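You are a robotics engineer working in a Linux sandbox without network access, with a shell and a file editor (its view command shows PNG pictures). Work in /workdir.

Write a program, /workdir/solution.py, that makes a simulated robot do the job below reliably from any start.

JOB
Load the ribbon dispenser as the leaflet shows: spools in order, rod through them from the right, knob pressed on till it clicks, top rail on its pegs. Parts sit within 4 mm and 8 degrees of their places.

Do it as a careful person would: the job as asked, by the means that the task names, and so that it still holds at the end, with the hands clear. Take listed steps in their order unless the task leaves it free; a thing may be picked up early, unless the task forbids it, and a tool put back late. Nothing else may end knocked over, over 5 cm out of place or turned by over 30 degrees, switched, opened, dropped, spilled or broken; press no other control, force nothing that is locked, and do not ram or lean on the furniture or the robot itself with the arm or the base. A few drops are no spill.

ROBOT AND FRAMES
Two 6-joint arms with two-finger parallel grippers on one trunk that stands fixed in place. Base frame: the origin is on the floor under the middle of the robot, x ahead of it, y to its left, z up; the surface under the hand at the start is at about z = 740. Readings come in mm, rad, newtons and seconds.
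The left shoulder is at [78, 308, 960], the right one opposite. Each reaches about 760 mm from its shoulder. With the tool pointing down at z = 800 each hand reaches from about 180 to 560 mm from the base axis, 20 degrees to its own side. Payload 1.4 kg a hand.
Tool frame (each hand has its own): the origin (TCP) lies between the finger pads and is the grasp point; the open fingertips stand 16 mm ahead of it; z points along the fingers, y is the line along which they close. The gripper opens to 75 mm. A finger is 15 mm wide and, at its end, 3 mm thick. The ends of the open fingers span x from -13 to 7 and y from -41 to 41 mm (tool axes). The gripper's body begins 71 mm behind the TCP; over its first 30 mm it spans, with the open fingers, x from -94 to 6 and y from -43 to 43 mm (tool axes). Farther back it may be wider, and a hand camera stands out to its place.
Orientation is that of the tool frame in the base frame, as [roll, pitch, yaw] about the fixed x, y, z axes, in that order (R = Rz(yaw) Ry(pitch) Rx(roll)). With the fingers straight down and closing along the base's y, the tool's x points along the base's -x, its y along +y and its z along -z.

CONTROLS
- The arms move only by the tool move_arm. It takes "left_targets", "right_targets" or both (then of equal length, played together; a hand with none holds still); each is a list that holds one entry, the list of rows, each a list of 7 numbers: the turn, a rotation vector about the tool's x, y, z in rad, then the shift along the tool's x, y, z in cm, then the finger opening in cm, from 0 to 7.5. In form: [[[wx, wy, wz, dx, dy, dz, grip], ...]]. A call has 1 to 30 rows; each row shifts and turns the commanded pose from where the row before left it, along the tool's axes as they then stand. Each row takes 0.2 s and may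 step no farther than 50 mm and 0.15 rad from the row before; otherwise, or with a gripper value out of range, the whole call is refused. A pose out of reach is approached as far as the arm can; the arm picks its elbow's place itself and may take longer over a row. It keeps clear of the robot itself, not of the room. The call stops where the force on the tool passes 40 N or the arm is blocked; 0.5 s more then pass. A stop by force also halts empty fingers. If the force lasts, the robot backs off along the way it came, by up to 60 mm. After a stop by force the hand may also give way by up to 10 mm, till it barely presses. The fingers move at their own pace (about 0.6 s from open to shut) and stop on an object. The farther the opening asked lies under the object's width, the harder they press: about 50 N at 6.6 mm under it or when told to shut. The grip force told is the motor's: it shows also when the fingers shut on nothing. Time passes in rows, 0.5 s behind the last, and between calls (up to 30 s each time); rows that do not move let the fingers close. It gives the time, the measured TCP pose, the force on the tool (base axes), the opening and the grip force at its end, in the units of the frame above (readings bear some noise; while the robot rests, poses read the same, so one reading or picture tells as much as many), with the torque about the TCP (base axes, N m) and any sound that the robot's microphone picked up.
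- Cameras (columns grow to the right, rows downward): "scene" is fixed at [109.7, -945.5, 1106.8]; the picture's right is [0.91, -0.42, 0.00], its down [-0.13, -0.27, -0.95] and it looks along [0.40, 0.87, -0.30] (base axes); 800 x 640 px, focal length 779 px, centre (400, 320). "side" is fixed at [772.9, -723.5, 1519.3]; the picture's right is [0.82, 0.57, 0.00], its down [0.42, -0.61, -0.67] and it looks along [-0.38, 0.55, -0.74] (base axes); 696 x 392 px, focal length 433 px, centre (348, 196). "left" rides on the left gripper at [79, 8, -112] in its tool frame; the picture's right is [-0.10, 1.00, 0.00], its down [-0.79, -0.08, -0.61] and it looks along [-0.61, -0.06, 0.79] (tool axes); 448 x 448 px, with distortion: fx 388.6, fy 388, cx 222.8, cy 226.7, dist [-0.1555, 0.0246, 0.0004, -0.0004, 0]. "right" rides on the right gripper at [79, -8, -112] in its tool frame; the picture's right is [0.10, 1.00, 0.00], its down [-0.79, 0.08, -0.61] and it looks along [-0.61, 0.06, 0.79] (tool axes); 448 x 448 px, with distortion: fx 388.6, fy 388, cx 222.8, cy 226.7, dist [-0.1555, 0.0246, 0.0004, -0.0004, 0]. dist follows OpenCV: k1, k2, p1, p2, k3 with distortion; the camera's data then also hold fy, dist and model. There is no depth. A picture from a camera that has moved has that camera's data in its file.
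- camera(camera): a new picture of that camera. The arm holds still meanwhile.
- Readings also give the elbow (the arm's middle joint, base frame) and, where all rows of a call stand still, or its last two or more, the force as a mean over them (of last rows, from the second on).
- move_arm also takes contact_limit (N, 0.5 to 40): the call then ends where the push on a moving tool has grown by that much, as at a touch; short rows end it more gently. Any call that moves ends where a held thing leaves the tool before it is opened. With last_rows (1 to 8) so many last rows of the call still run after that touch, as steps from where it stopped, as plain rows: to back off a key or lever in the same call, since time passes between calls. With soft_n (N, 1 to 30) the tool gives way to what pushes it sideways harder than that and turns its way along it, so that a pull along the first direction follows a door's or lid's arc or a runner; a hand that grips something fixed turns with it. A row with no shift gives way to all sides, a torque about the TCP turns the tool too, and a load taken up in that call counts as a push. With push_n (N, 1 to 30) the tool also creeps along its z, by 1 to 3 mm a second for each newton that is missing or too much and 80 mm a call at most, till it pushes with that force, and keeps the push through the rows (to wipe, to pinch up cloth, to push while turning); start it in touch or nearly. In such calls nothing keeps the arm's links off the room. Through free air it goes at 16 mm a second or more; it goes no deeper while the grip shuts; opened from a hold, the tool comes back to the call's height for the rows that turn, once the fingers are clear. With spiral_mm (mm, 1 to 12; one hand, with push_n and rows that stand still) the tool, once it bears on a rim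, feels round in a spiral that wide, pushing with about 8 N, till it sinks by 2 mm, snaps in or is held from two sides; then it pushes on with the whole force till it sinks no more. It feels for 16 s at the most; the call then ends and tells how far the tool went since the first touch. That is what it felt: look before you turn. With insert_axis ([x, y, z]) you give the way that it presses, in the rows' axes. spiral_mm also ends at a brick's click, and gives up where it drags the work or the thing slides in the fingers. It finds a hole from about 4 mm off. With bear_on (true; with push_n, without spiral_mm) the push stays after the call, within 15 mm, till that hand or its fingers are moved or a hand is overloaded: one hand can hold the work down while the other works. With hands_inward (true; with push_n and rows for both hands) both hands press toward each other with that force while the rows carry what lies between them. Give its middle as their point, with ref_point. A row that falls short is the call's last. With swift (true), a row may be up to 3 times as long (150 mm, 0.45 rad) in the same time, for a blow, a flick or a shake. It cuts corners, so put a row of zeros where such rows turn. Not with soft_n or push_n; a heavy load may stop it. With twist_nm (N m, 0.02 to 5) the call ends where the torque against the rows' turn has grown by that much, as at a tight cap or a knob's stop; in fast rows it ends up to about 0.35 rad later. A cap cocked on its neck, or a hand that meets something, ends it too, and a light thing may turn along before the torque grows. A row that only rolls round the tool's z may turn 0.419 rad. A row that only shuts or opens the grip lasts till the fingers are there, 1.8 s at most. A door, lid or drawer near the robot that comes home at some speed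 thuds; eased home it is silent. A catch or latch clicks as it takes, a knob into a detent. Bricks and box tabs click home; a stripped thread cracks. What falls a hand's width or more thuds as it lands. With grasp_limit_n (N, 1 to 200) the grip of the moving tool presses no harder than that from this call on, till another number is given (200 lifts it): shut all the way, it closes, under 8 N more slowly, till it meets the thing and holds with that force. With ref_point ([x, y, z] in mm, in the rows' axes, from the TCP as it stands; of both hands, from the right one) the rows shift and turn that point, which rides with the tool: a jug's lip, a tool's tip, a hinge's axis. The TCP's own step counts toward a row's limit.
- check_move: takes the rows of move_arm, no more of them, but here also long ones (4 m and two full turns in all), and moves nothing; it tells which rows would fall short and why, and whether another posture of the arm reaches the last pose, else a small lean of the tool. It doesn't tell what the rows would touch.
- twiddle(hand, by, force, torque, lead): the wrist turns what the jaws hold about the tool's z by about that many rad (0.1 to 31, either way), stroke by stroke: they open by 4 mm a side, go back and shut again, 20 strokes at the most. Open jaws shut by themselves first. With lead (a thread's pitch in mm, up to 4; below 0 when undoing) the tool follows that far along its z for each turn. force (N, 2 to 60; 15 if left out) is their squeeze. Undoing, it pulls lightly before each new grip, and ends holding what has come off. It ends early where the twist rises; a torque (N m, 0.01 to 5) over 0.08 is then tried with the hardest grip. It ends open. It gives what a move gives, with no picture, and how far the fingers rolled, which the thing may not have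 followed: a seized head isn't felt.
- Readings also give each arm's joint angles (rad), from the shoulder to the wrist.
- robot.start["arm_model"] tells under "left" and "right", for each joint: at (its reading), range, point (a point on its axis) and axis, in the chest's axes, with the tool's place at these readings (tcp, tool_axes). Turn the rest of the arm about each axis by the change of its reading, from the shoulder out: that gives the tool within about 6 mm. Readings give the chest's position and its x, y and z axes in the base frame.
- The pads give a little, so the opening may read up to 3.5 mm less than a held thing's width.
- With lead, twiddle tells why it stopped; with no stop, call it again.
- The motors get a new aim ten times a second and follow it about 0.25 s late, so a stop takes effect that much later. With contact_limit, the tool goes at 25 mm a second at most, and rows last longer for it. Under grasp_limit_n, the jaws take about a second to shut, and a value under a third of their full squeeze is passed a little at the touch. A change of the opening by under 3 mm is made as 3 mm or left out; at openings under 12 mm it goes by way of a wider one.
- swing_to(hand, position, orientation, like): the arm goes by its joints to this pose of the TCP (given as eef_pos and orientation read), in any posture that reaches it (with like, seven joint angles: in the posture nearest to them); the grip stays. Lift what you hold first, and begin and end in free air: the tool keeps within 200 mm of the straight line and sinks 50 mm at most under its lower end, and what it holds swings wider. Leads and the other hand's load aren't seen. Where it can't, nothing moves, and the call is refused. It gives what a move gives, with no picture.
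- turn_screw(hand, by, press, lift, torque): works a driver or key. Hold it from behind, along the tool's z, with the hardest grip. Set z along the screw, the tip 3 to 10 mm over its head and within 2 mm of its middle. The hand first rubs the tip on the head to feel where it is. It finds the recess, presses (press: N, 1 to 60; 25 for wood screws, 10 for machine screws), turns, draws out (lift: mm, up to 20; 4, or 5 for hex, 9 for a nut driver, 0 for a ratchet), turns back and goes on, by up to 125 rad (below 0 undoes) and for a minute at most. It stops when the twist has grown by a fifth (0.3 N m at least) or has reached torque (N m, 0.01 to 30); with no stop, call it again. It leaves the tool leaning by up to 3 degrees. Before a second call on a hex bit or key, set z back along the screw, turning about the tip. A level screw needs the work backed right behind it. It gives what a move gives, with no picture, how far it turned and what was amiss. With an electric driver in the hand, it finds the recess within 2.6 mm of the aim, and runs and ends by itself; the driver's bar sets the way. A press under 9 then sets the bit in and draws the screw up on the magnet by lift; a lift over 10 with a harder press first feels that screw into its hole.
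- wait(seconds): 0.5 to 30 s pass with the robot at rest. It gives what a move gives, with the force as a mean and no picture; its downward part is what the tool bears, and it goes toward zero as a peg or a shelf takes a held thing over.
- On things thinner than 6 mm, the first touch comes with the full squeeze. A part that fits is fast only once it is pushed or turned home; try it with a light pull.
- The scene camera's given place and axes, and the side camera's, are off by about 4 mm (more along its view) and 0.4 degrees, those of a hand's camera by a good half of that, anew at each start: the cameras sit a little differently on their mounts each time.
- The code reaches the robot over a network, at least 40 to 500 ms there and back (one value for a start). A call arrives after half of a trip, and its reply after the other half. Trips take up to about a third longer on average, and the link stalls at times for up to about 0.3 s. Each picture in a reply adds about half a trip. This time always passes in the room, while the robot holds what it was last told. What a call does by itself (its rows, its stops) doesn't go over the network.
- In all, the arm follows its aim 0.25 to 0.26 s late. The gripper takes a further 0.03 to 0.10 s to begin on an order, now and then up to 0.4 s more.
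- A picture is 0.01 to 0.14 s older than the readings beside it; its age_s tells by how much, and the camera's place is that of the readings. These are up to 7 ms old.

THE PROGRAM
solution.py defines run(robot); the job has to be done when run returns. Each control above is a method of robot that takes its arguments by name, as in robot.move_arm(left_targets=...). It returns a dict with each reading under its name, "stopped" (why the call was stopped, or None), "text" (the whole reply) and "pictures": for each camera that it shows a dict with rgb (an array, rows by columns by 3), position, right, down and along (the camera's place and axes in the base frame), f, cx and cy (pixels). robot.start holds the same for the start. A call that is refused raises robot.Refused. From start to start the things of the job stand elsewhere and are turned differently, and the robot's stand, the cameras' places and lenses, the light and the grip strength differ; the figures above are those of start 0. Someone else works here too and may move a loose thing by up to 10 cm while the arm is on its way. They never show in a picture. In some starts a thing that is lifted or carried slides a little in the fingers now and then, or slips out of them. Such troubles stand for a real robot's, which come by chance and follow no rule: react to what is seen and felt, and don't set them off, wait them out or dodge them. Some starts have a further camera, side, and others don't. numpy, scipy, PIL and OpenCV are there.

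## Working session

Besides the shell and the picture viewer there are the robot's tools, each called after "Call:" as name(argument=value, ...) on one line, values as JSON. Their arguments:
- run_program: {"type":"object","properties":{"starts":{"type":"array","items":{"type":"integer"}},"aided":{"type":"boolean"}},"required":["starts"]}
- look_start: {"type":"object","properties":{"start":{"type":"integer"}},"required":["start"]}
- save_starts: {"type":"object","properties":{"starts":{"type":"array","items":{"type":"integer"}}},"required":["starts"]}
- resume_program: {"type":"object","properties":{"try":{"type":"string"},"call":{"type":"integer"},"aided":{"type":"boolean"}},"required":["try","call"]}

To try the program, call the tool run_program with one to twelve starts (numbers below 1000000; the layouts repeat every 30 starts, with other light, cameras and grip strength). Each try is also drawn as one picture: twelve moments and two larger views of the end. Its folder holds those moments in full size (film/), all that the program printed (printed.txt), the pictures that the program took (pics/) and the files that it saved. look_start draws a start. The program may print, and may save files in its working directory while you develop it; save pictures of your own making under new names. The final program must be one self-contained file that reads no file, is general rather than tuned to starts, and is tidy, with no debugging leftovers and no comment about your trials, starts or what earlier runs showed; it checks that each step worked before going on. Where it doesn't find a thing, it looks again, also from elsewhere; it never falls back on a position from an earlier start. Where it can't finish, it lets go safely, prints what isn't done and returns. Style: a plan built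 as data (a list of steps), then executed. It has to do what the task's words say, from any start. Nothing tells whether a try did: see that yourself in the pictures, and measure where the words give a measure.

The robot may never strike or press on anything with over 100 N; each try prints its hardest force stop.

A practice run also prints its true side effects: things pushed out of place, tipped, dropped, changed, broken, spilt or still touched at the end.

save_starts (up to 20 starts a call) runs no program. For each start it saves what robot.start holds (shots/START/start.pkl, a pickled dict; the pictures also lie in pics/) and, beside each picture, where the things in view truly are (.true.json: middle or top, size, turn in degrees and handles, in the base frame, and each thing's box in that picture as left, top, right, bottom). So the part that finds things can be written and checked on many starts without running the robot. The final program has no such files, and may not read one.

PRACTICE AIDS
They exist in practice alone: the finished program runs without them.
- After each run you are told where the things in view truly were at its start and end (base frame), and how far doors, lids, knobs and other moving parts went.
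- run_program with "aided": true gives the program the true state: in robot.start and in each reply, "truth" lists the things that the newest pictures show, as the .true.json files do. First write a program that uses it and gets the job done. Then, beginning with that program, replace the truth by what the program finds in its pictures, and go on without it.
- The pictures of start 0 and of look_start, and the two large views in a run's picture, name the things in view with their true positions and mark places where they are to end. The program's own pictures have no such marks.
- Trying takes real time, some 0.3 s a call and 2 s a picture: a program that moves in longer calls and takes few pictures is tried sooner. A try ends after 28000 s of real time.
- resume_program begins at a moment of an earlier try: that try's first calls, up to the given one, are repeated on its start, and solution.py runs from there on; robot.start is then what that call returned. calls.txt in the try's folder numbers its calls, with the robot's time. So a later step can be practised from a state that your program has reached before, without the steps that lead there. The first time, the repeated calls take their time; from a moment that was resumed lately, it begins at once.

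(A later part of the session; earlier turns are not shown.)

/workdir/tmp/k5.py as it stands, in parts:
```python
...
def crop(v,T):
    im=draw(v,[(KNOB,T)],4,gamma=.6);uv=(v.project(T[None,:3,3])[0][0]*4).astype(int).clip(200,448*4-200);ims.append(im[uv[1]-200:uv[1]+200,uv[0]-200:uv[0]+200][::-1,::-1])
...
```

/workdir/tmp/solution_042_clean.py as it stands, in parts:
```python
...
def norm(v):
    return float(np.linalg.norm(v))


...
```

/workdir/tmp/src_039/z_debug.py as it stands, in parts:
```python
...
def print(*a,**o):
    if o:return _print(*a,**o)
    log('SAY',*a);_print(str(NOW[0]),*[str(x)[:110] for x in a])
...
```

Call:
run_program(starts=[7000,7001,7002,7003,7004,7005,7006,7007,7008,7009,7010,7011])

```text
start 7000: the program ran to its end; ended at 860 s after 305 calls; force stops 0; side effects: none; picture: runs/042_start7000/film.png
truly, at the start (base frame, mm): ribbon dispenser middle [431.0, -56.0, 789.0], turned -163.0 degrees; red satin spool middle [502.0, 240.0, 774.0], turned -137.0 degrees; black satin spool middle [413.0, 183.0, 774.0], turned -137.0 degrees; pink satin spool middle [504.0, 128.0, 774.0], turned -136.0 degrees; green satin spool middle [501.0, 296.0, 774.0], turned -138.0 degrees; white satin spool middle [412.0, 239.0, 774.0], turned -137.0 degrees; blue satin spool middle [503.0, 184.0, 774.0], turned -137.0 degrees; spool rod middle [526.0, -279.0, 766.0], turned -179.0 degrees; red top rail middle [316.0, -282.0, 757.0], turned -89.0 degrees; red end knob middle [314.0, 158.0, 763.0], turned -89.0 degrees; grey project board middle [412.0, -41.0, 753.0], turned -89.0 degrees; yellow satin spool middle [411.0, 295.0, 774.0], turned -138.0 degrees
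truly, at the end (base frame, mm): ribbon dispenser middle [388.0, -73.0, 789.0], turned -89.0 degrees; red satin spool middle [387.0, -5.0, 786.0], turned 1.0 degrees; black satin spool middle [387.0, -32.0, 786.0], turned -179.0 degrees; pink satin spool middle [388.0, -58.0, 786.0], turned -179.0 degrees; green satin spool middle [388.0, -85.0, 786.0], turned -179.0 degrees; white satin spool middle [388.0, -113.0, 786.0], turned -179.0 degrees; blue satin spool middle [389.0, -140.0, 786.0], turned 1.0 degrees; spool rod middle [388.0, -76.0, 786.0], turned 1.0 degrees; red top rail middle [388.0, -72.0, 824.0], turned -89.0 degrees; red end knob middle [386.0, 32.0, 786.0], turned 1.0 degrees; grey project board middle [412.0, -41.0, 753.0], turned -89.0 degrees; grey basket middle [660.0, -600.0, 780.0], turned -180.0 degrees; red t-shirt middle [670.0, -603.0, 776.0], its own corners (two of the hem, then the upper outer ends) [[665.0, -524.0, 745.0], [673.0, -596.0, 745.0], [571.0, -652.0, 745.0], [746.0, -548.0, 745.0]], the middle of its top edge [647.0, -687.0, 749.0], 20% lying open

start 7001: the program ran to its end; ended at 901 s after 320 calls; force stops 0; side effects: none; picture: runs/042_start7001/film.png
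truly, at the start (base frame, mm): ribbon dispenser middle [502.0, -17.0, 789.0], turned -8.0 degrees; red satin spool middle [527.0, 264.0, 774.0], turned -30.0 degrees; black satin spool middle [437.0, 208.0, 774.0], turned -30.0 degrees; pink satin spool middle [527.0, 152.0, 774.0], turned -29.0 degrees; green satin spool middle [526.0, 320.0, 774.0], turned -30.0 degrees; white satin spool middle [437.0, 264.0, 774.0], turned -30.0 degrees; blue satin spool middle [527.0, 208.0, 774.0], turned -30.0 degrees; spool rod middle [544.0, -255.0, 766.0], turned -179.0 degrees; red top rail middle [334.0, -256.0, 757.0], turned -90.0 degrees; red end knob middle [337.0, 184.0, 763.0], turned -91.0 degrees; grey project board middle [433.0, -15.0, 753.0], turned -90.0 degrees; yellow satin spool middle [436.0, 320.0, 774.0], turned -30.0 degrees
truly, at the end (base frame, mm): ribbon dispenser middle [405.0, -49.0, 789.0], turned -89.0 degrees; red satin spool middle [404.0, 19.0, 786.0], turned 1.0 degrees; black satin spool middle [404.0, -8.0, 786.0], turned -179.0 degrees; pink satin spool middle [405.0, -35.0, 786.0], turned -179.0 degrees; green satin spool middle [405.0, -62.0, 786.0], turned 1.0 degrees; white satin spool middle [406.0, -89.0, 786.0], turned -179.0 degrees; blue satin spool middle [406.0, -116.0, 786.0], turned 1.0 degrees; spool rod middle [405.0, -51.0, 786.0], turned 1.0 degrees; red top rail middle [405.0, -48.0, 824.0], turned -89.0 degrees; red end knob middle [403.0, 57.0, 786.0], turned 1.0 degrees; yellow satin spool middle [436.0, 320.0, 774.0], turned 2.0 degrees; grey basket middle [660.0, -600.0, 780.0], turned 180.0 degrees; red t-shirt middle [669.0, -603.0, 776.0], its own corners (two of the hem, then the upper outer ends) [[665.0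, -524.0, 745.0], [673.0, -596.0, 745.0], [571.0, -652.0, 745.0], [746.0, -548.0, 745.0]], the middle of its top edge [647.0, -687.0, 749.0], 20% lying open; grey project board middle [433.0, -15.0, 753.0], turned -90.0 degrees

start 7002: the program ran to its end; ended at 875 s after 314 calls; force stops 0; side effects: none; picture: runs/042_start7002/film.png
truly, at the start (base frame, mm): ribbon dispenser middle [520.0, -64.0, 789.0], turned -23.0 degrees; red satin spool middle [578.0, 229.0, 774.0], turned -63.0 degrees; black satin spool middle [486.0, 176.0, 774.0], turned -62.0 degrees; pink satin spool middle [575.0, 117.0, 774.0], turned -61.0 degrees; green satin spool middle [579.0, 285.0, 774.0], turned -64.0 degrees; white satin spool middle [488.0, 232.0, 774.0], turned -63.0 degrees; blue satin spool middle [576.0, 173.0, 774.0], turned -62.0 degrees; spool rod middle [578.0, -290.0, 766.0], turned 179.0 degrees; red top rail middle [368.0, -284.0, 757.0], turned -92.0 degrees; red end knob middle [386.0, 156.0, 763.0], turned -92.0 degrees; grey project board middle [475.0, -47.0, 753.0], turned -92.0 degrees; yellow satin spool middle [490.0, 288.0, 774.0], turned -64.0 degrees
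truly, at the end (base frame, mm): ribbon dispenser middle [389.0, -63.0, 789.0], turned -92.0 degrees; red satin spool middle [391.0, 3.0, 786.0], turned 178.0 degrees; black satin spool middle [390.0, -22.0, 786.0], turned -2.0 degrees; pink satin spool middle [389.0, -49.0, 786.0], turned -2.0 degrees; green satin spool middle [388.0, -77.0, 786.0], turned 178.0 degrees; white satin spool middle [387.0, -104.0, 786.0], turned 178.0 degrees; blue satin spool middle [387.0, -131.0, 786.0], turned 178.0 degrees; spool rod middle [389.0, -65.0, 786.0], turned -2.0 degrees; red top rail middle [389.0, -63.0, 824.0], turned -91.0 degrees; red end knob middle [392.0, 43.0, 786.0], turned -1.0 degrees; yellow satin spool middle [490.0, 288.0, 774.0], turned -1.0 degrees

start 7003: the program ran to its end; ended at 1144 s after 439 calls; force stops 0; side effects: none; picture: runs/042_start7003/film.png
truly, at the start (base frame, mm): ribbon dispenser middle [370.0, -186.0, 789.0], turned -7.0 degrees; red satin spool middle [540.0, 95.0, 774.0], turned -169.0 degrees; black satin spool middle [451.0, 38.0, 774.0], turned -169.0 degrees; pink satin spool middle [541.0, -17.0, 774.0], turned -169.0 degrees; green satin spool middle [540.0, 151.0, 774.0], turned -170.0 degrees; white satin spool middle [450.0, 94.0, 774.0], turned -169.0 degrees; blue satin spool middle [541.0, 39.0, 774.0], turned -169.0 degrees; spool rod middle [561.0, -424.0, 766.0], turned -179.0 degrees; red top rail middle [351.0, -426.0, 757.0], turned -89.0 degrees; red end knob middle [351.0, 14.0, 763.0], turned -88.0 degrees; grey project board middle [448.0, -185.0, 753.0], turned -89.0 degrees; yellow satin spool middle [450.0, 150.0, 774.0], turned -170.0 degrees
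truly, at the end (base frame, mm): ribbon dispenser middle [349.0, -128.0, 789.0], turned -89.0 degrees; red satin spool middle [348.0, -62.0, 786.0], turned 1.0 degrees; black satin spool middle [348.0, -87.0, 786.0], turned -179.0 degrees; pink satin spool middle [349.0, -115.0, 786.0], turned -179.0 degrees; green satin spool middle [349.0, -141.0, 786.0], turned 1.0 degrees; white satin spool middle [349.0, -169.0, 786.0], turned 1.0 degrees; blue satin spool middle [349.0, -196.0, 786.0], turned -179.0 degrees; spool rod middle [349.0, -132.0, 786.0], turned 1.0 degrees; red top rail middle [349.0, -129.0, 824.0], turned -90.0 degrees; red end knob middle [348.0, -24.0, 786.0], turned -180.0 degrees; yellow satin spool middle [450.0, 150.0, 774.0], turned -179.0 degrees; grey project board middle [448.0, -185.0, 753.0], turned -89.0 degrees
load the black spool: stopped in row 6 (left hand): the held thing left the tool; the commanded pose is now the measured one
load the black spool: the black spool isn't where it was seen
put the rail on its pegs: stopped in row 6 (right hand): the held thing left the tool; the commanded pose is now the measured one

start 7004: the program ran to its end; ended at 820 s after 306 calls; force stops 0; side effects: none; picture: runs/042_start7004/film.png
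truly, at the start (base frame, mm): ribbon dispenser middle [437.0, -48.0, 789.0], turned -101.0 degrees; red satin spool middle [465.0, 225.0, 774.0], turned -38.0 degrees; black satin spool middle [376.0, 167.0, 774.0], turned -38.0 degrees; pink satin spool middle [467.0, 113.0, 774.0], turned -37.0 degrees; green satin spool middle [464.0, 281.0, 774.0], turned -39.0 degrees; white satin spool middle [375.0, 223.0, 774.0], turned -38.0 degrees; blue satin spool middle [466.0, 169.0, 774.0], turned -38.0 degrees; spool rod middle [489.0, -294.0, 766.0], turned -179.0 degrees; red top rail middle [279.0, -298.0, 757.0], turned -89.0 degrees; red end knob middle [277.0, 142.0, 763.0], turned -90.0 degrees; yellow satin spool middle [374.0, 279.0, 774.0], turned -39.0 degrees; grey project board middle [375.0, -56.0, 753.0], turned -89.0 degrees; ribbon dispenser leaflet middle [711.0, 13.0, 873.0], turned -102.0 degrees
truly, at the end (base frame, mm): ribbon dispenser middle [366.0, -89.0, 789.0], turned -90.0 degrees; red satin spool middle [366.0, -22.0, 786.0], turned 0.0 degrees; black satin spool middle [366.0, -48.0, 786.0], turned 0.0 degrees; pink satin spool middle [367.0, -75.0, 786.0], turned 0.0 degrees; green satin spool middle [367.0, -103.0, 786.0], turned 0.0 degrees; white satin spool middle [367.0, -130.0, 786.0], turned 0.0 degrees; blue satin spool middle [367.0, -157.0, 786.0], turned 0.0 degrees; spool rod middle [367.0, -91.0, 786.0], turned 0.0 degrees; red top rail middle [367.0, -89.0, 824.0], turned -90.0 degrees; red end knob middle [366.0, 17.0, 786.0], turned 0.0 degrees; yellow satin spool middle [374.0, 279.0, 774.0], turned 3.0 degrees; grey project board middle [375.0, -56.0, 753.0], turned -89.0 degrees; grey basket middle [610.0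, -650.0, 780.0], turned 180.0 degrees; red t-shirt middle [619.0, -653.0, 776.0], its own corners (two of the hem, then the upper outer ends) [[615.0, -574.0, 745.0], [623.0, -646.0, 745.0], [521.0, -702.0, 745.0], [696.0, -598.0, 745.0]], the middle of its top edge [597.0, -737.0, 749.0], 20% lying open

start 7005: the program ran to its end; ended at 886 s after 322 calls; force stops 0; side effects: none; picture: runs/042_start7005/film.png
truly, at the start (base frame, mm): ribbon dispenser middle [322.0, -12.0, 789.0], turned 159.0 degrees; red satin spool middle [486.0, 267.0, 774.0], turned -170.0 degrees; black satin spool middle [394.0, 213.0, 774.0], turned -170.0 degrees; pink satin spool middle [483.0, 155.0, 774.0], turned -170.0 degrees; green satin spool middle [487.0, 323.0, 774.0], turned -170.0 degrees; white satin spool middle [396.0, 269.0, 774.0], turned -170.0 degrees; blue satin spool middle [484.0, 211.0, 774.0], turned -170.0 degrees; spool rod middle [488.0, -253.0, 766.0], turned 179.0 degrees; red top rail middle [278.0, -248.0, 757.0], turned -91.0 degrees; red end knob middle [294.0, 192.0, 763.0], turned -90.0 degrees; yellow satin spool middle [397.0, 325.0, 774.0], turned -170.0 degrees; grey project board middle [384.0, -10.0, 753.0], turned -91.0 degrees; ribbon dispenser leaflet middle [722.0, 41.0, 873.0], turned -81.0 degrees
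truly, at the end (base frame, mm): ribbon dispenser middle [373.0, -58.0, 789.0], turned -92.0 degrees; red satin spool middle [376.0, 9.0, 786.0], turned 178.0 degrees; black satin spool middle [375.0, -17.0, 786.0], turned -2.0 degrees; pink satin spool middle [374.0, -44.0, 786.0], turned -2.0 degrees; green satin spool middle [373.0, -72.0, 786.0], turned 178.0 degrees; white satin spool middle [372.0, -98.0, 786.0], turned -2.0 degrees; blue satin spool middle [371.0, -126.0, 786.0], turned 178.0 degrees; spool rod middle [373.0, -61.0, 786.0], turned -2.0 degrees; red top rail middle [373.0, -58.0, 824.0], turned -92.0 degrees; red end knob middle [377.0, 47.0, 786.0], turned -2.0 degrees; yellow satin spool middle [397.0, 325.0, 774.0], turned 178.0 degrees; grey basket middle [610.0, -600.0, 780.0], turned 180.0 degrees; red t-shirt middle [619.0, -603.0, 776.0], its own corners (two of the hem, then the upper outer ends) [[615.0, -524.0, 745.0], [623.0, -596.0, 745.0], [521.0, -652.0, 745.0], [696.0, -548.0, 745.0]], the middle of its top edge [597.0, -687.0, 749.0], 20% lying open; grey project board middle [384.0, -10.0, 753.0], turned -91.0 degrees

start 7006: the program ran to its end; ended at 995 s after 340 calls; force stops 0; side effects: none; picture: runs/042_start7006/film.png
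truly, at the start (base frame, mm): ribbon dispenser middle [334.0, -227.0, 789.0], turned 154.0 degrees; red satin spool middle [506.0, 84.0, 774.0], turned -174.0 degrees; black satin spool middle [415.0, 29.0, 774.0], turned -174.0 degrees; pink satin spool middle [505.0, -28.0, 774.0], turned -174.0 degrees; green satin spool middle [506.0, 140.0, 774.0], turned -174.0 degrees; white satin spool middle [416.0, 85.0, 774.0], turned -174.0 degrees; blue satin spool middle [505.0, 28.0, 774.0], turned -174.0 degrees; spool rod middle [516.0, -435.0, 766.0], turned 180.0 degrees; red top rail middle [306.0, -433.0, 757.0], turned -91.0 degrees; red end knob middle [315.0, 7.0, 763.0], turned -89.0 degrees; grey project board middle [408.0, -194.0, 753.0], turned -91.0 degrees; yellow satin spool middle [416.0, 141.0, 774.0], turned -174.0 degrees; ribbon dispenser leaflet middle [717.0, -164.0, 873.0], turned -91.0 degrees
truly, at the end (base frame, mm): ribbon dispenser middle [384.0, -120.0, 789.0], turned -90.0 degrees; red satin spool middle [384.0, -51.0, 786.0], turned 0.0 degrees; black satin spool middle [384.0, -78.0, 786.0], turned 0.0 degrees; pink satin spool middle [384.0, -105.0, 786.0], turned 0.0 degrees; green satin spool middle [384.0, -133.0, 786.0], turned 0.0 degrees; white satin spool middle [384.0, -159.0, 786.0], turned 0.0 degrees; blue satin spool middle [385.0, -187.0, 786.0], turned -180.0 degrees; spool rod middle [384.0, -124.0, 786.0], turned 0.0 degrees; red top rail middle [385.0, -120.0, 824.0], turned -90.0 degrees; red end knob middle [383.0, -16.0, 786.0], turned 0.0 degrees; yellow satin spool middle [416.0, 141.0, 774.0], turned -165.0 degrees; grey project board middle [408.0, -194.0, 753.0], turned -91.0 degrees

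start 7007: the program ran to its end; ended at 967 s after 345 calls; force stops 0; side effects: none; picture: runs/042_start7007/film.png
truly, at the start (base frame, mm): ribbon dispenser middle [437.0, -39.0, 789.0], turned 42.0 degrees; red satin spool middle [487.0, 250.0, 774.0], turned -37.0 degrees; black satin spool middle [394.0, 199.0, 774.0], turned -36.0 degrees; pink satin spool middle [481.0, 138.0, 774.0], turned -36.0 degrees; green satin spool middle [490.0, 306.0, 774.0], turned -37.0 degrees; white satin spool middle [397.0, 255.0, 774.0], turned -37.0 degrees; blue satin spool middle [484.0, 194.0, 774.0], turned -36.0 degrees; spool rod middle [473.0, -269.0, 766.0], turned 177.0 degrees; red top rail middle [264.0, -257.0, 757.0], turned -93.0 degrees; red end knob middle [293.0, 182.0, 763.0], turned -94.0 degrees; grey project board middle [377.0, -23.0, 753.0], turned -93.0 degrees; yellow satin spool middle [400.0, 311.0, 774.0], turned -37.0 degrees
truly, at the end (base frame, mm): ribbon dispenser middle [367.0, -71.0, 789.0], turned -94.0 degrees; red satin spool middle [371.0, -3.0, 786.0], turned 176.0 degrees; black satin spool middle [369.0, -30.0, 786.0], turned -4.0 degrees; pink satin spool middle [368.0, -56.0, 786.0], turned -4.0 degrees; green satin spool middle [366.0, -83.0, 786.0], turned 176.0 degrees; white satin spool middle [364.0, -111.0, 786.0], turned 176.0 degrees; blue satin spool middle [362.0, -138.0, 786.0], turned 176.0 degrees; spool rod middle [366.0, -73.0, 786.0], turned 176.0 degrees; red top rail middle [366.0, -71.0, 824.0], turned -94.0 degrees; red end knob middle [373.0, 35.0, 786.0], turned 176.0 degrees; yellow satin spool middle [400.0, 311.0, 774.0], turned 3.0 degrees; grey basket middle [610.0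, -600.0, 780.0], turned 180.0 degrees; red t-shirt middle [619.0, -603.0, 776.0], its own corners (two of the hem, then the upper outer ends) [[615.0, -524.0, 745.0], [623.0, -596.0, 745.0], [521.0, -652.0, 745.0], [696.0, -548.0, 745.0]], the middle of its top edge [597.0, -687.0, 749.0], 20% lying open; grey project board middle [377.0, -23.0, 753.0], turned -93.0 degrees

start 7008: the program ran to its end; ended at 918 s after 319 calls; force stops 0; side effects: none; picture: runs/042_start7008/film.png
truly, at the start (base frame, mm): ribbon dispenser middle [322.0, -120.0, 789.0], turned 74.0 degrees; red satin spool middle [480.0, 161.0, 774.0], turned -170.0 degrees; black satin spool middle [389.0, 108.0, 774.0], turned -170.0 degrees; pink satin spool middle [477.0, 49.0, 774.0], turned -170.0 degrees; green satin spool middle [482.0, 217.0, 774.0], turned -170.0 degrees; white satin spool middle [390.0, 164.0, 774.0], turned -170.0 degrees; blue satin spool middle [478.0, 105.0, 774.0], turned -170.0 degrees; spool rod middle [480.0, -358.0, 766.0], turned 179.0 degrees; red top rail middle [271.0, -352.0, 757.0], turned -92.0 degrees; red end knob middle [288.0, 88.0, 763.0], turned -91.0 degrees; grey project board middle [377.0, -115.0, 753.0], turned -92.0 degrees; yellow satin spool middle [392.0, 220.0, 774.0], turned -170.0 degrees; ribbon dispenser leaflet middle [671.0, -115.0, 873.0], turned -88.0 degrees
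truly, at the end (base frame, mm): ribbon dispenser middle [372.0, -88.0, 789.0], turned -92.0 degrees; red satin spool middle [374.0, -20.0, 786.0], turned 178.0 degrees; black satin spool middle [373.0, -47.0, 786.0], turned 178.0 degrees; pink satin spool middle [372.0, -75.0, 786.0], turned -2.0 degrees; green satin spool middle [371.0, -102.0, 786.0], turned -2.0 degrees; white satin spool middle [370.0, -129.0, 786.0], turned -2.0 degrees; blue satin spool middle [369.0, -155.0, 786.0], turned 178.0 degrees; spool rod middle [372.0, -92.0, 786.0], turned -2.0 degrees; red top rail middle [372.0, -88.0, 824.0], turned -92.0 degrees; red end knob middle [376.0, 16.0, 786.0], turned -2.0 degrees; yellow satin spool middle [392.0, 220.0, 774.0], turned -173.0 degrees; grey project board middle [377.0, -115.0, 753.0], turned -92.0 degrees

start 7009: the program ran to its end; ended at 996 s after 314 calls; force stops 0; side effects: none; picture: runs/042_start7009/film.png
truly, at the start (base frame, mm): ribbon dispenser middle [351.0, -105.0, 789.0], turned -56.0 degrees; red satin spool middle [476.0, 174.0, 774.0], turned -164.0 degrees; black satin spool middle [386.0, 118.0, 774.0], turned -164.0 degrees; pink satin spool middle [476.0, 62.0, 774.0], turned -164.0 degrees; green satin spool middle [476.0, 230.0, 774.0], turned -164.0 degrees; white satin spool middle [386.0, 174.0, 774.0], turned -164.0 degrees; blue satin spool middle [476.0, 118.0, 774.0], turned -164.0 degrees; spool rod middle [490.0, -345.0, 766.0], turned -180.0 degrees; red top rail middle [280.0, -344.0, 757.0], turned -90.0 degrees; red end knob middle [286.0, 96.0, 763.0], turned -90.0 degrees; yellow satin spool middle [386.0, 230.0, 774.0], turned -164.0 degrees; grey project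 board middle [380.0, -105.0, 753.0], turned -90.0 degrees; ribbon dispenser leaflet middle [685.0, -40.0, 873.0], turned -94.0 degrees
truly, at the end (base frame, mm): ribbon dispenser middle [370.0, -91.0, 789.0], turned -90.0 degrees; red satin spool middle [370.0, -22.0, 786.0], turned 0.0 degrees; black satin spool middle [370.0, -49.0, 786.0], turned 0.0 degrees; pink satin spool middle [370.0, -76.0, 786.0], turned -180.0 degrees; green satin spool middle [370.0, -103.0, 786.0], turned -180.0 degrees; white satin spool middle [370.0, -130.0, 786.0], turned -180.0 degrees; blue satin spool middle [370.0, -157.0, 786.0], turned 0.0 degrees; spool rod middle [370.0, -92.0, 786.0], turned 0.0 degrees; red top rail middle [370.0, -90.0, 824.0], turned -90.0 degrees; red end knob middle [369.0, 16.0, 786.0], turned 0.0 degrees; yellow satin spool middle [386.0, 230.0, 774.0], turned -163.0 degrees; grey project board middle [380.0, -105.0, 753.0], turned -90.0 degrees

start 7010: the program ran to its end; ended at 845 s after 311 calls; force stops 0; side effects: none; picture: runs/042_start7010/film.png
truly, at the start (base frame, mm): ribbon dispenser middle [418.0, -196.0, 789.0], turned -161.0 degrees; red satin spool middle [487.0, 123.0, 774.0], turned -73.0 degrees; black satin spool middle [395.0, 71.0, 774.0], turned -71.0 degrees; pink satin spool middle [483.0, 11.0, 774.0], turned -70.0 degrees; green satin spool middle [490.0, 179.0, 774.0], turned -75.0 degrees; white satin spool middle [398.0, 127.0, 774.0], turned -73.0 degrees; blue satin spool middle [485.0, 67.0, 774.0], turned -71.0 degrees; spool rod middle [480.0, -397.0, 766.0], turned 178.0 degrees; red top rail middle [270.0, -387.0, 757.0], turned -93.0 degrees; red end knob middle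 [294.0, 52.0, 763.0], turned -93.0 degrees; grey project board middle [380.0, -152.0, 753.0], turned -93.0 degrees; yellow satin spool middle [400.0, 182.0, 774.0], turned -75.0 degrees; ribbon dispenser leaflet middle [700.0, -197.0, 873.0], turned -99.0 degrees
truly, at the end (base frame, mm): ribbon dispenser middle [374.0, -93.0, 789.0], turned -93.0 degrees; red satin spool middle [377.0, -25.0, 786.0], turned 177.0 degrees; black satin spool middle [376.0, -52.0, 786.0], turned -3.0 degrees; pink satin spool middle [375.0, -79.0, 786.0], turned -3.0 degrees; green satin spool middle [373.0, -106.0, 786.0], turned 177.0 degrees; white satin spool middle [372.0, -133.0, 786.0], turned -3.0 degrees; blue satin spool middle [370.0, -160.0, 786.0], turned -3.0 degrees; spool rod middle [373.0, -97.0, 786.0], turned 177.0 degrees; red top rail middle [374.0, -93.0, 824.0], turned -93.0 degrees; red end knob middle [379.0, 11.0, 786.0], turned 177.0 degrees; yellow satin spool middle [400.0, 182.0, 774.0], turned -30.0 degrees; grey project board middle [380.0, -152.0, 753.0], turned -93.0 degrees

start 7011: the program ran to its end; ended at 888 s after 300 calls; force stops 0; side effects: none; picture: runs/042_start7011/film.png
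truly, at the start (base frame, mm): ribbon dispenser middle [471.0, -53.0, 789.0], turned -109.0 degrees; red satin spool middle [565.0, 271.0, 774.0], turned -166.0 degrees; black satin spool middle [476.0, 214.0, 774.0], turned -166.0 degrees; pink satin spool middle [566.0, 159.0, 774.0], turned -166.0 degrees; green satin spool middle [565.0, 327.0, 774.0], turned -166.0 degrees; white satin spool middle [475.0, 270.0, 774.0], turned -166.0 degrees; blue satin spool middle [566.0, 215.0, 774.0], turned -166.0 degrees; spool rod middle [584.0, -248.0, 766.0], turned -179.0 degrees; red top rail middle [374.0, -250.0, 757.0], turned -90.0 degrees; red end knob middle [376.0, 190.0, 763.0], turned -89.0 degrees; grey project board middle [472.0, -9.0, 753.0], turned -90.0 degrees; yellow satin spool middle [475.0, 326.0, 774.0], turned -166.0 degrees
truly, at the end (base frame, mm): ribbon dispenser middle [434.0, -27.0, 789.0], turned -90.0 degrees; red satin spool middle [434.0, 41.0, 786.0], turned 0.0 degrees; black satin spool middle [434.0, 14.0, 786.0], turned 0.0 degrees; pink satin spool middle [434.0, -13.0, 786.0], turned -180.0 degrees; green satin spool middle [434.0, -41.0, 786.0], turned -180.0 degrees; white satin spool middle [434.0, -68.0, 786.0], turned -180.0 degrees; blue satin spool middle [434.0, -95.0, 786.0], turned -2.0 degrees; spool rod middle [434.0, -31.0, 786.0], turned 0.0 degrees; red top rail middle [434.0, -26.0, 824.0], turned -90.0 degrees; red end knob middle [434.0, 77.0, 786.0], turned 179.0 degrees; yellow satin spool middle [475.0, 326.0, 774.0], turned 1.0 degrees
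```

```bash
cd /workdir && cmp solution.py tmp/solution_042_clean.py && echo same && ls runs/042_start7003 | head -20 && for d in runs/042_*; do echo "== $d: $(wc -l < $d/printed.txt) lines printed; heard: $(grep -o -i -E 'snap|click|thud|crack' $d/calls.txt | sort | uniq -c | tr '\n' ' ')"; done; head -5 runs/042_start7003/calls.txt
python3 - <<'E'
import numpy as np
# dispenser (x,y,yaw); red, black, pink, green, white, blue, rod, rail, knob
R={7000:((388,-73,-89),[(387,-5),(387,-32),(388,-58),(388,-85),(388,-113),(389,-140),(388,-76),(388,-72),(386,32)]),
7001:((405,-49,-89),[(404,19),(404,-8),(405,-35),(405,-62),(406,-89),(406,-116),(405,-51),(405,-48),(403,57)]),
7002:((389,-63,-92),[(391,3),(390,-22),(389,-49),(388,-77),(387,-104),(387,-131),(389,-65),(389,-63),(392,43)]),
7003:((349,-128,-89),[(348,-62),(348,-87),(349,-115),(349,-141),(349,-169),(349,-196),(349,-132),(349,-129),(348,-24)]),
7004:((366,-89,-90),[(366,-22),(366,-48),(367,-75),(367,-103),(367,-130),(367,-157),(367,-91),(367,-89),(366,17)]),
7005:((373,-58,-92),[(376,9),(375,-17),(374,-44),(373,-72),(372,-98),(371,-126),(373,-61),(373,-58),(377,47)]),
7006:((384,-120,-90),[(384,-51),(384,-78),(384,-105),(384,-133),(384,-159),(385,-187),(384,-124),(385,-120),(383,-16)]),
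7007:((367,-71,-94),[(371,-3),(369,-30),(368,-56),(366,-83),(364,-111),(362,-138),(366,-73),(366,-71),(373,35)]),
7008:((372,-88,-92),[(374,-20),(373,-47),(372,-75),(371,-102),(370,-129),(369,-155),(372,-92),(372,-88),(376,16)]),
7009:((370,-91,-90),[(370,-22),(370,-49),(370,-76),(370,-103),(370,-130),(370,-157),(370,-92),(370,-90),(369,16)]),
7010:((374,-93,-93),[(377,-25),(376,-52),(375,-79),(373,-106),(372,-133),(370,-160),(373,-97),(374,-93),(379,11)]),
7011:((434,-27,-90),[(434,41),(434,14),(434,-13),(434,-41),(434,-68),(434,-95),(434,-31),(434,-26),(434,77)])}
seat=np.array([67.5,40.5,13.5,-13.5,-40.5,-67.5,-2.5,0,105.5])
for k,((x,y,a),P) in R.items():
    a=np.radians(a+90);d=np.array(P)-(x,y);l=np.c_[d@(np.cos(a),np.sin(a)),d@(-np.sin(a),np.cos(a))-seat]
    print(k,'along',l[:,1].round(1),'worst %.1f'%np.linalg.norm(l,axis=1).max())
E
```

```text
same
calls.txt
film
film.png
pics
printed.txt
solution.py
== runs/042_start7000: 0 lines printed; heard: 
== runs/042_start7001: 0 lines printed; heard: 
== runs/042_start7002: 0 lines printed; heard: 
== runs/042_start7003: 3 lines printed; heard: 
== runs/042_start7004: 0 lines printed; heard: 
== runs/042_start7005: 0 lines printed; heard: 
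== runs/042_start7006: 0 lines printed; heard: 
== runs/042_start7007: 0 lines printed; heard: 
== runs/042_start7008: 0 lines printed; heard: 
== runs/042_start7009: 0 lines printed; heard: 
== runs/042_start7010: 0 lines printed; heard: 
== runs/042_start7011: 0 lines printed; heard: 
1 0.1 s camera
2 11.9 s move_arm
3 13.0 s wait
4 13.0 s camera
5 14.3 s wait
7000 along [ 0.5  0.5  1.5  1.5  0.5  0.5 -0.5  1.  -0.5] worst 1.5
7001 along [0.5 0.5 0.5 0.5 0.5 0.5 0.5 1.  0.5] worst 1.0
7002 along [-1.5  0.5  0.5 -0.5 -0.5 -0.5  0.5  0.   0.5] worst 1.5
7003 along [-1.5  0.5 -0.5  0.5 -0.5 -0.5 -1.5 -1.  -1.5] worst 1.7
7004 along [-0.5  0.5  0.5 -0.5 -0.5 -0.5  0.5  0.   0.5] worst 1.1
7005 along [-0.4  0.5  0.5 -0.5  0.5 -0.5 -0.5  0.  -0.4] worst 0.8
7006 along [ 1.5  1.5  1.5  0.5  1.5  0.5 -1.5  0.  -1.5] worst 1.8
7007 along [ 0.6  0.5  1.5  1.5  0.4  0.3  0.4 -0.1  0.7] worst 1.6
7008 along [ 0.5  0.5 -0.5 -0.5 -0.5  0.4 -1.5  0.  -1.4] worst 1.5
7009 along [1.5 1.5 1.5 1.5 1.5 1.5 1.5 1.  1.5] worst 1.8
7010 along [ 0.6  0.5  0.5  0.5  0.5  0.4 -1.5  0.  -1.4] worst 1.7
7011 along [ 0.5  0.5  0.5 -0.5 -0.5 -0.5 -1.5  1.  -1.5] worst 1.5
```

View /workdir/runs/042_start7003/film.png

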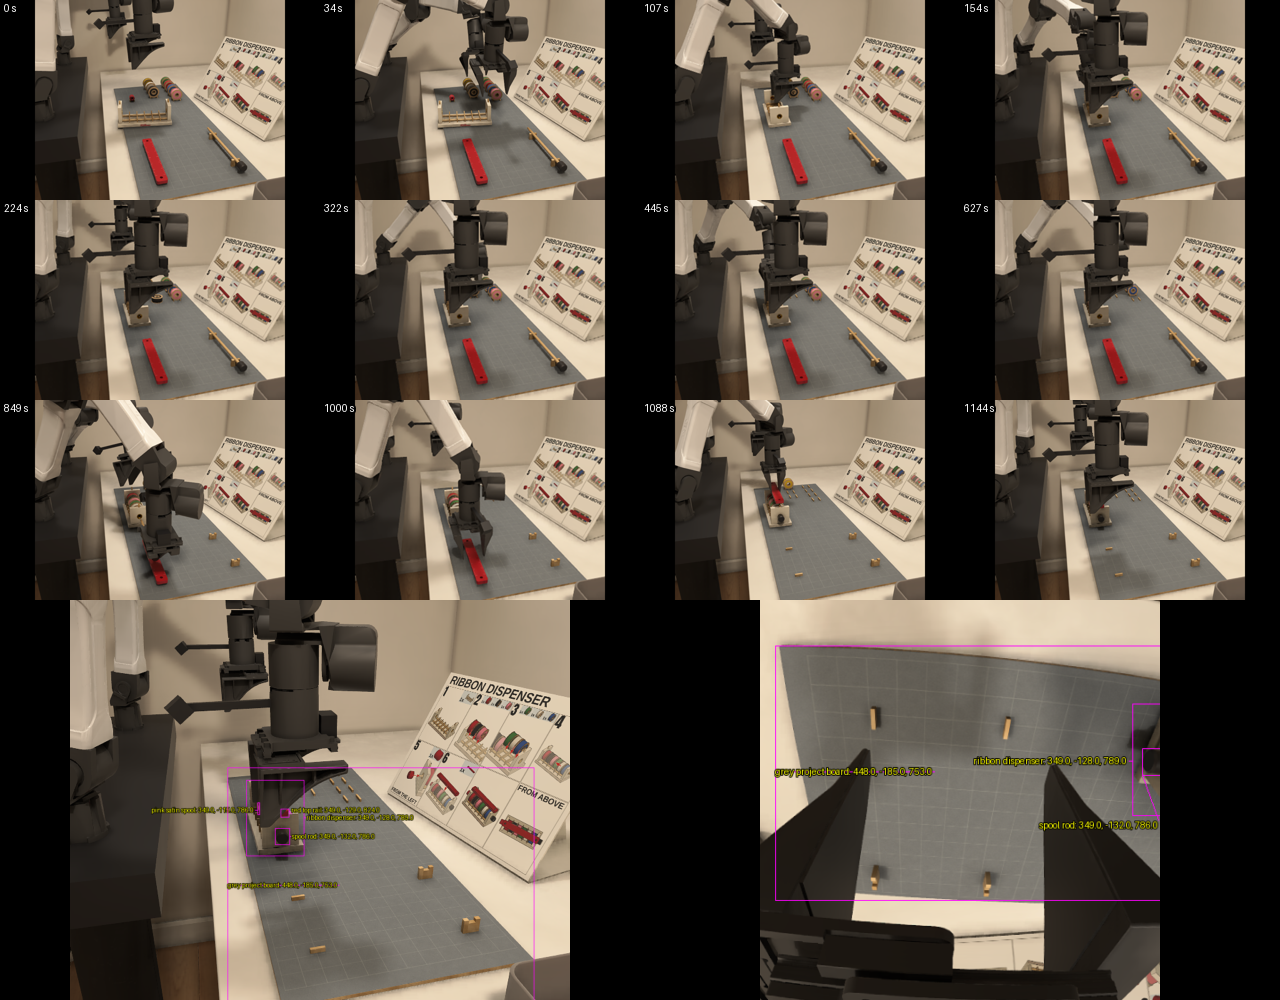

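View /workdir/runs/042_start7011/film.png

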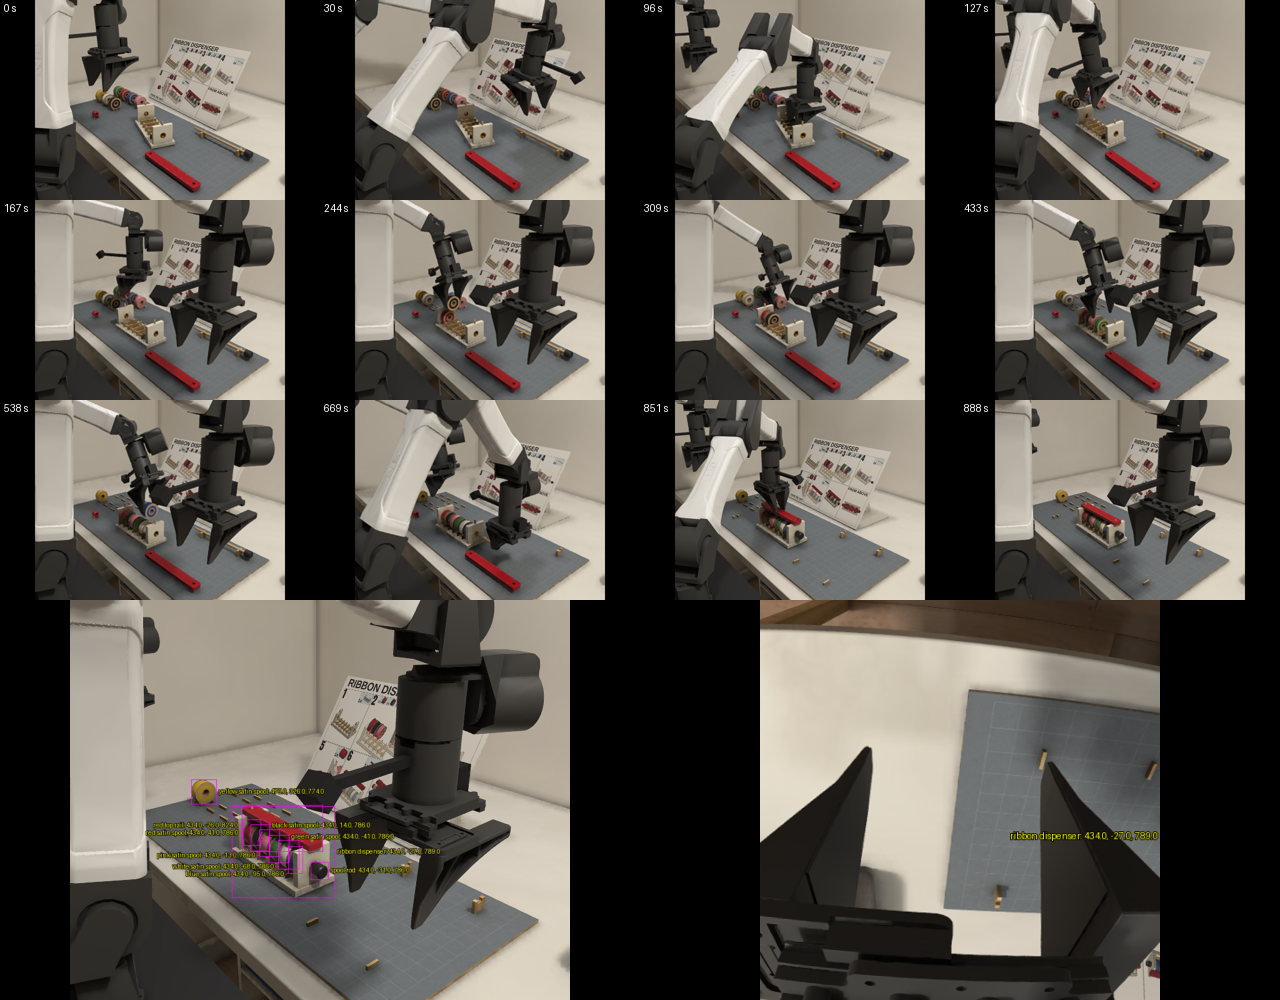

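```bash
cd /workdir && python3 - <<'E'
import glob
from PIL import Image, ImageDraw
W=Image.new('RGB',(4*336,3*336))
for i,s in enumerate(range(7000,7012)):
    f=sorted(glob.glob(f'runs/042_start{s}/pics/*left.png'))[-1]
    im=Image.open(f).convert('RGB').crop((84,0,364,280)).resize((336,336),Image.LANCZOS)
    ImageDraw.Draw(im).text((4,4),f'{s} {f.split("/")[-1]}',fill=(255,255,0))
    W.paste(im,(i%4*336,i//4*336))
W.save('tmp/ends_042.png')
E
cat runs/042_start7003/printed.txt
```

```text
load the black spool: stopped in row 6 (left hand): the held thing left the tool; the commanded pose is now the measured one
load the black spool: the black spool isn't where it was seen
put the rail on its pegs: stopped in row 6 (right hand): the held thing left the tool; the commanded pose is now the measured one
```

View /workdir/tmp/ends_042.png

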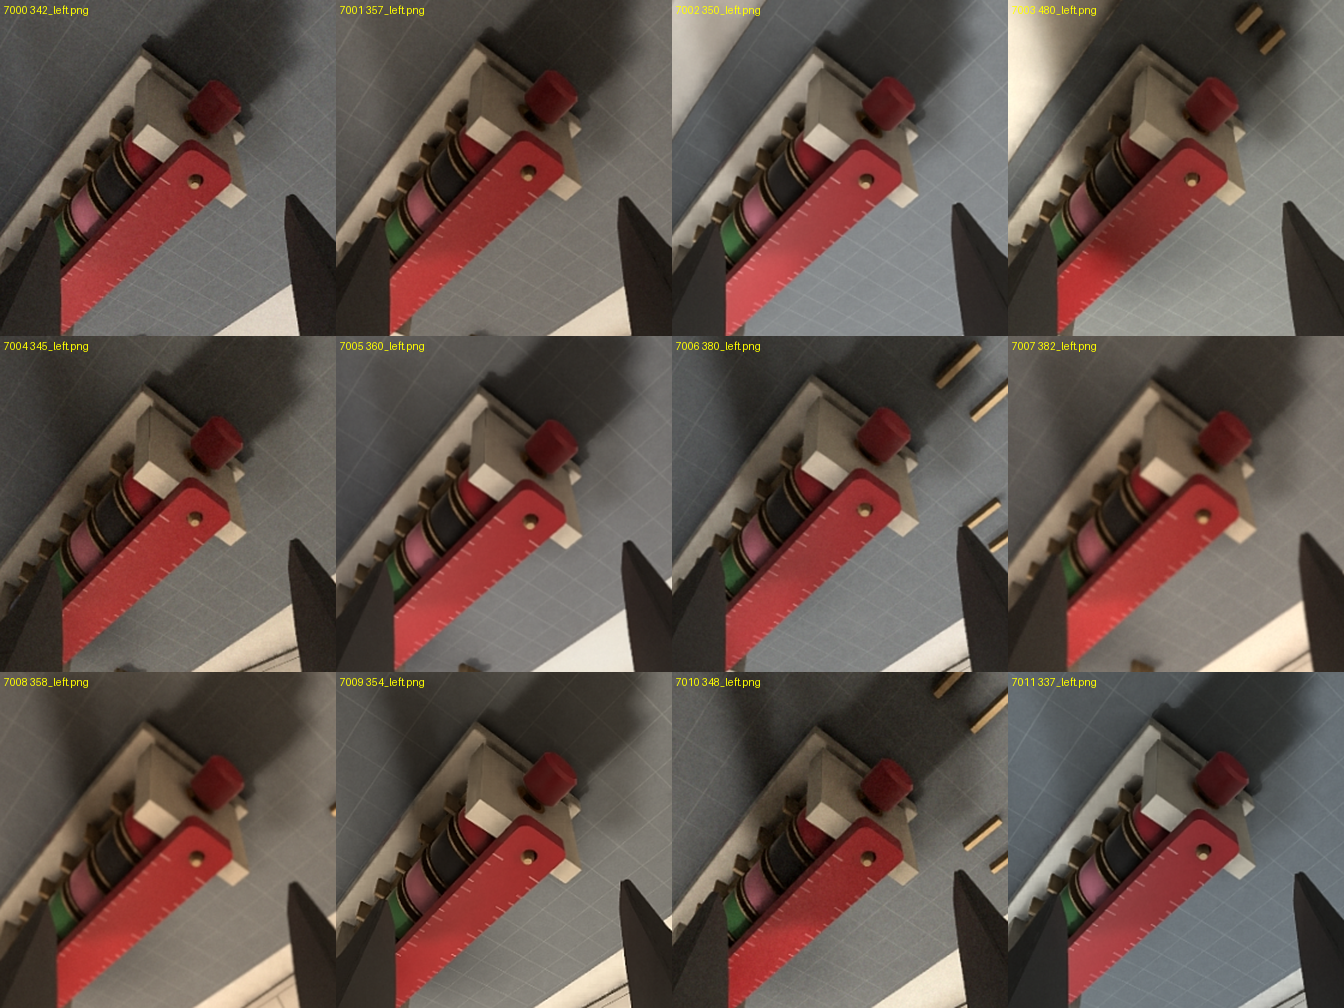

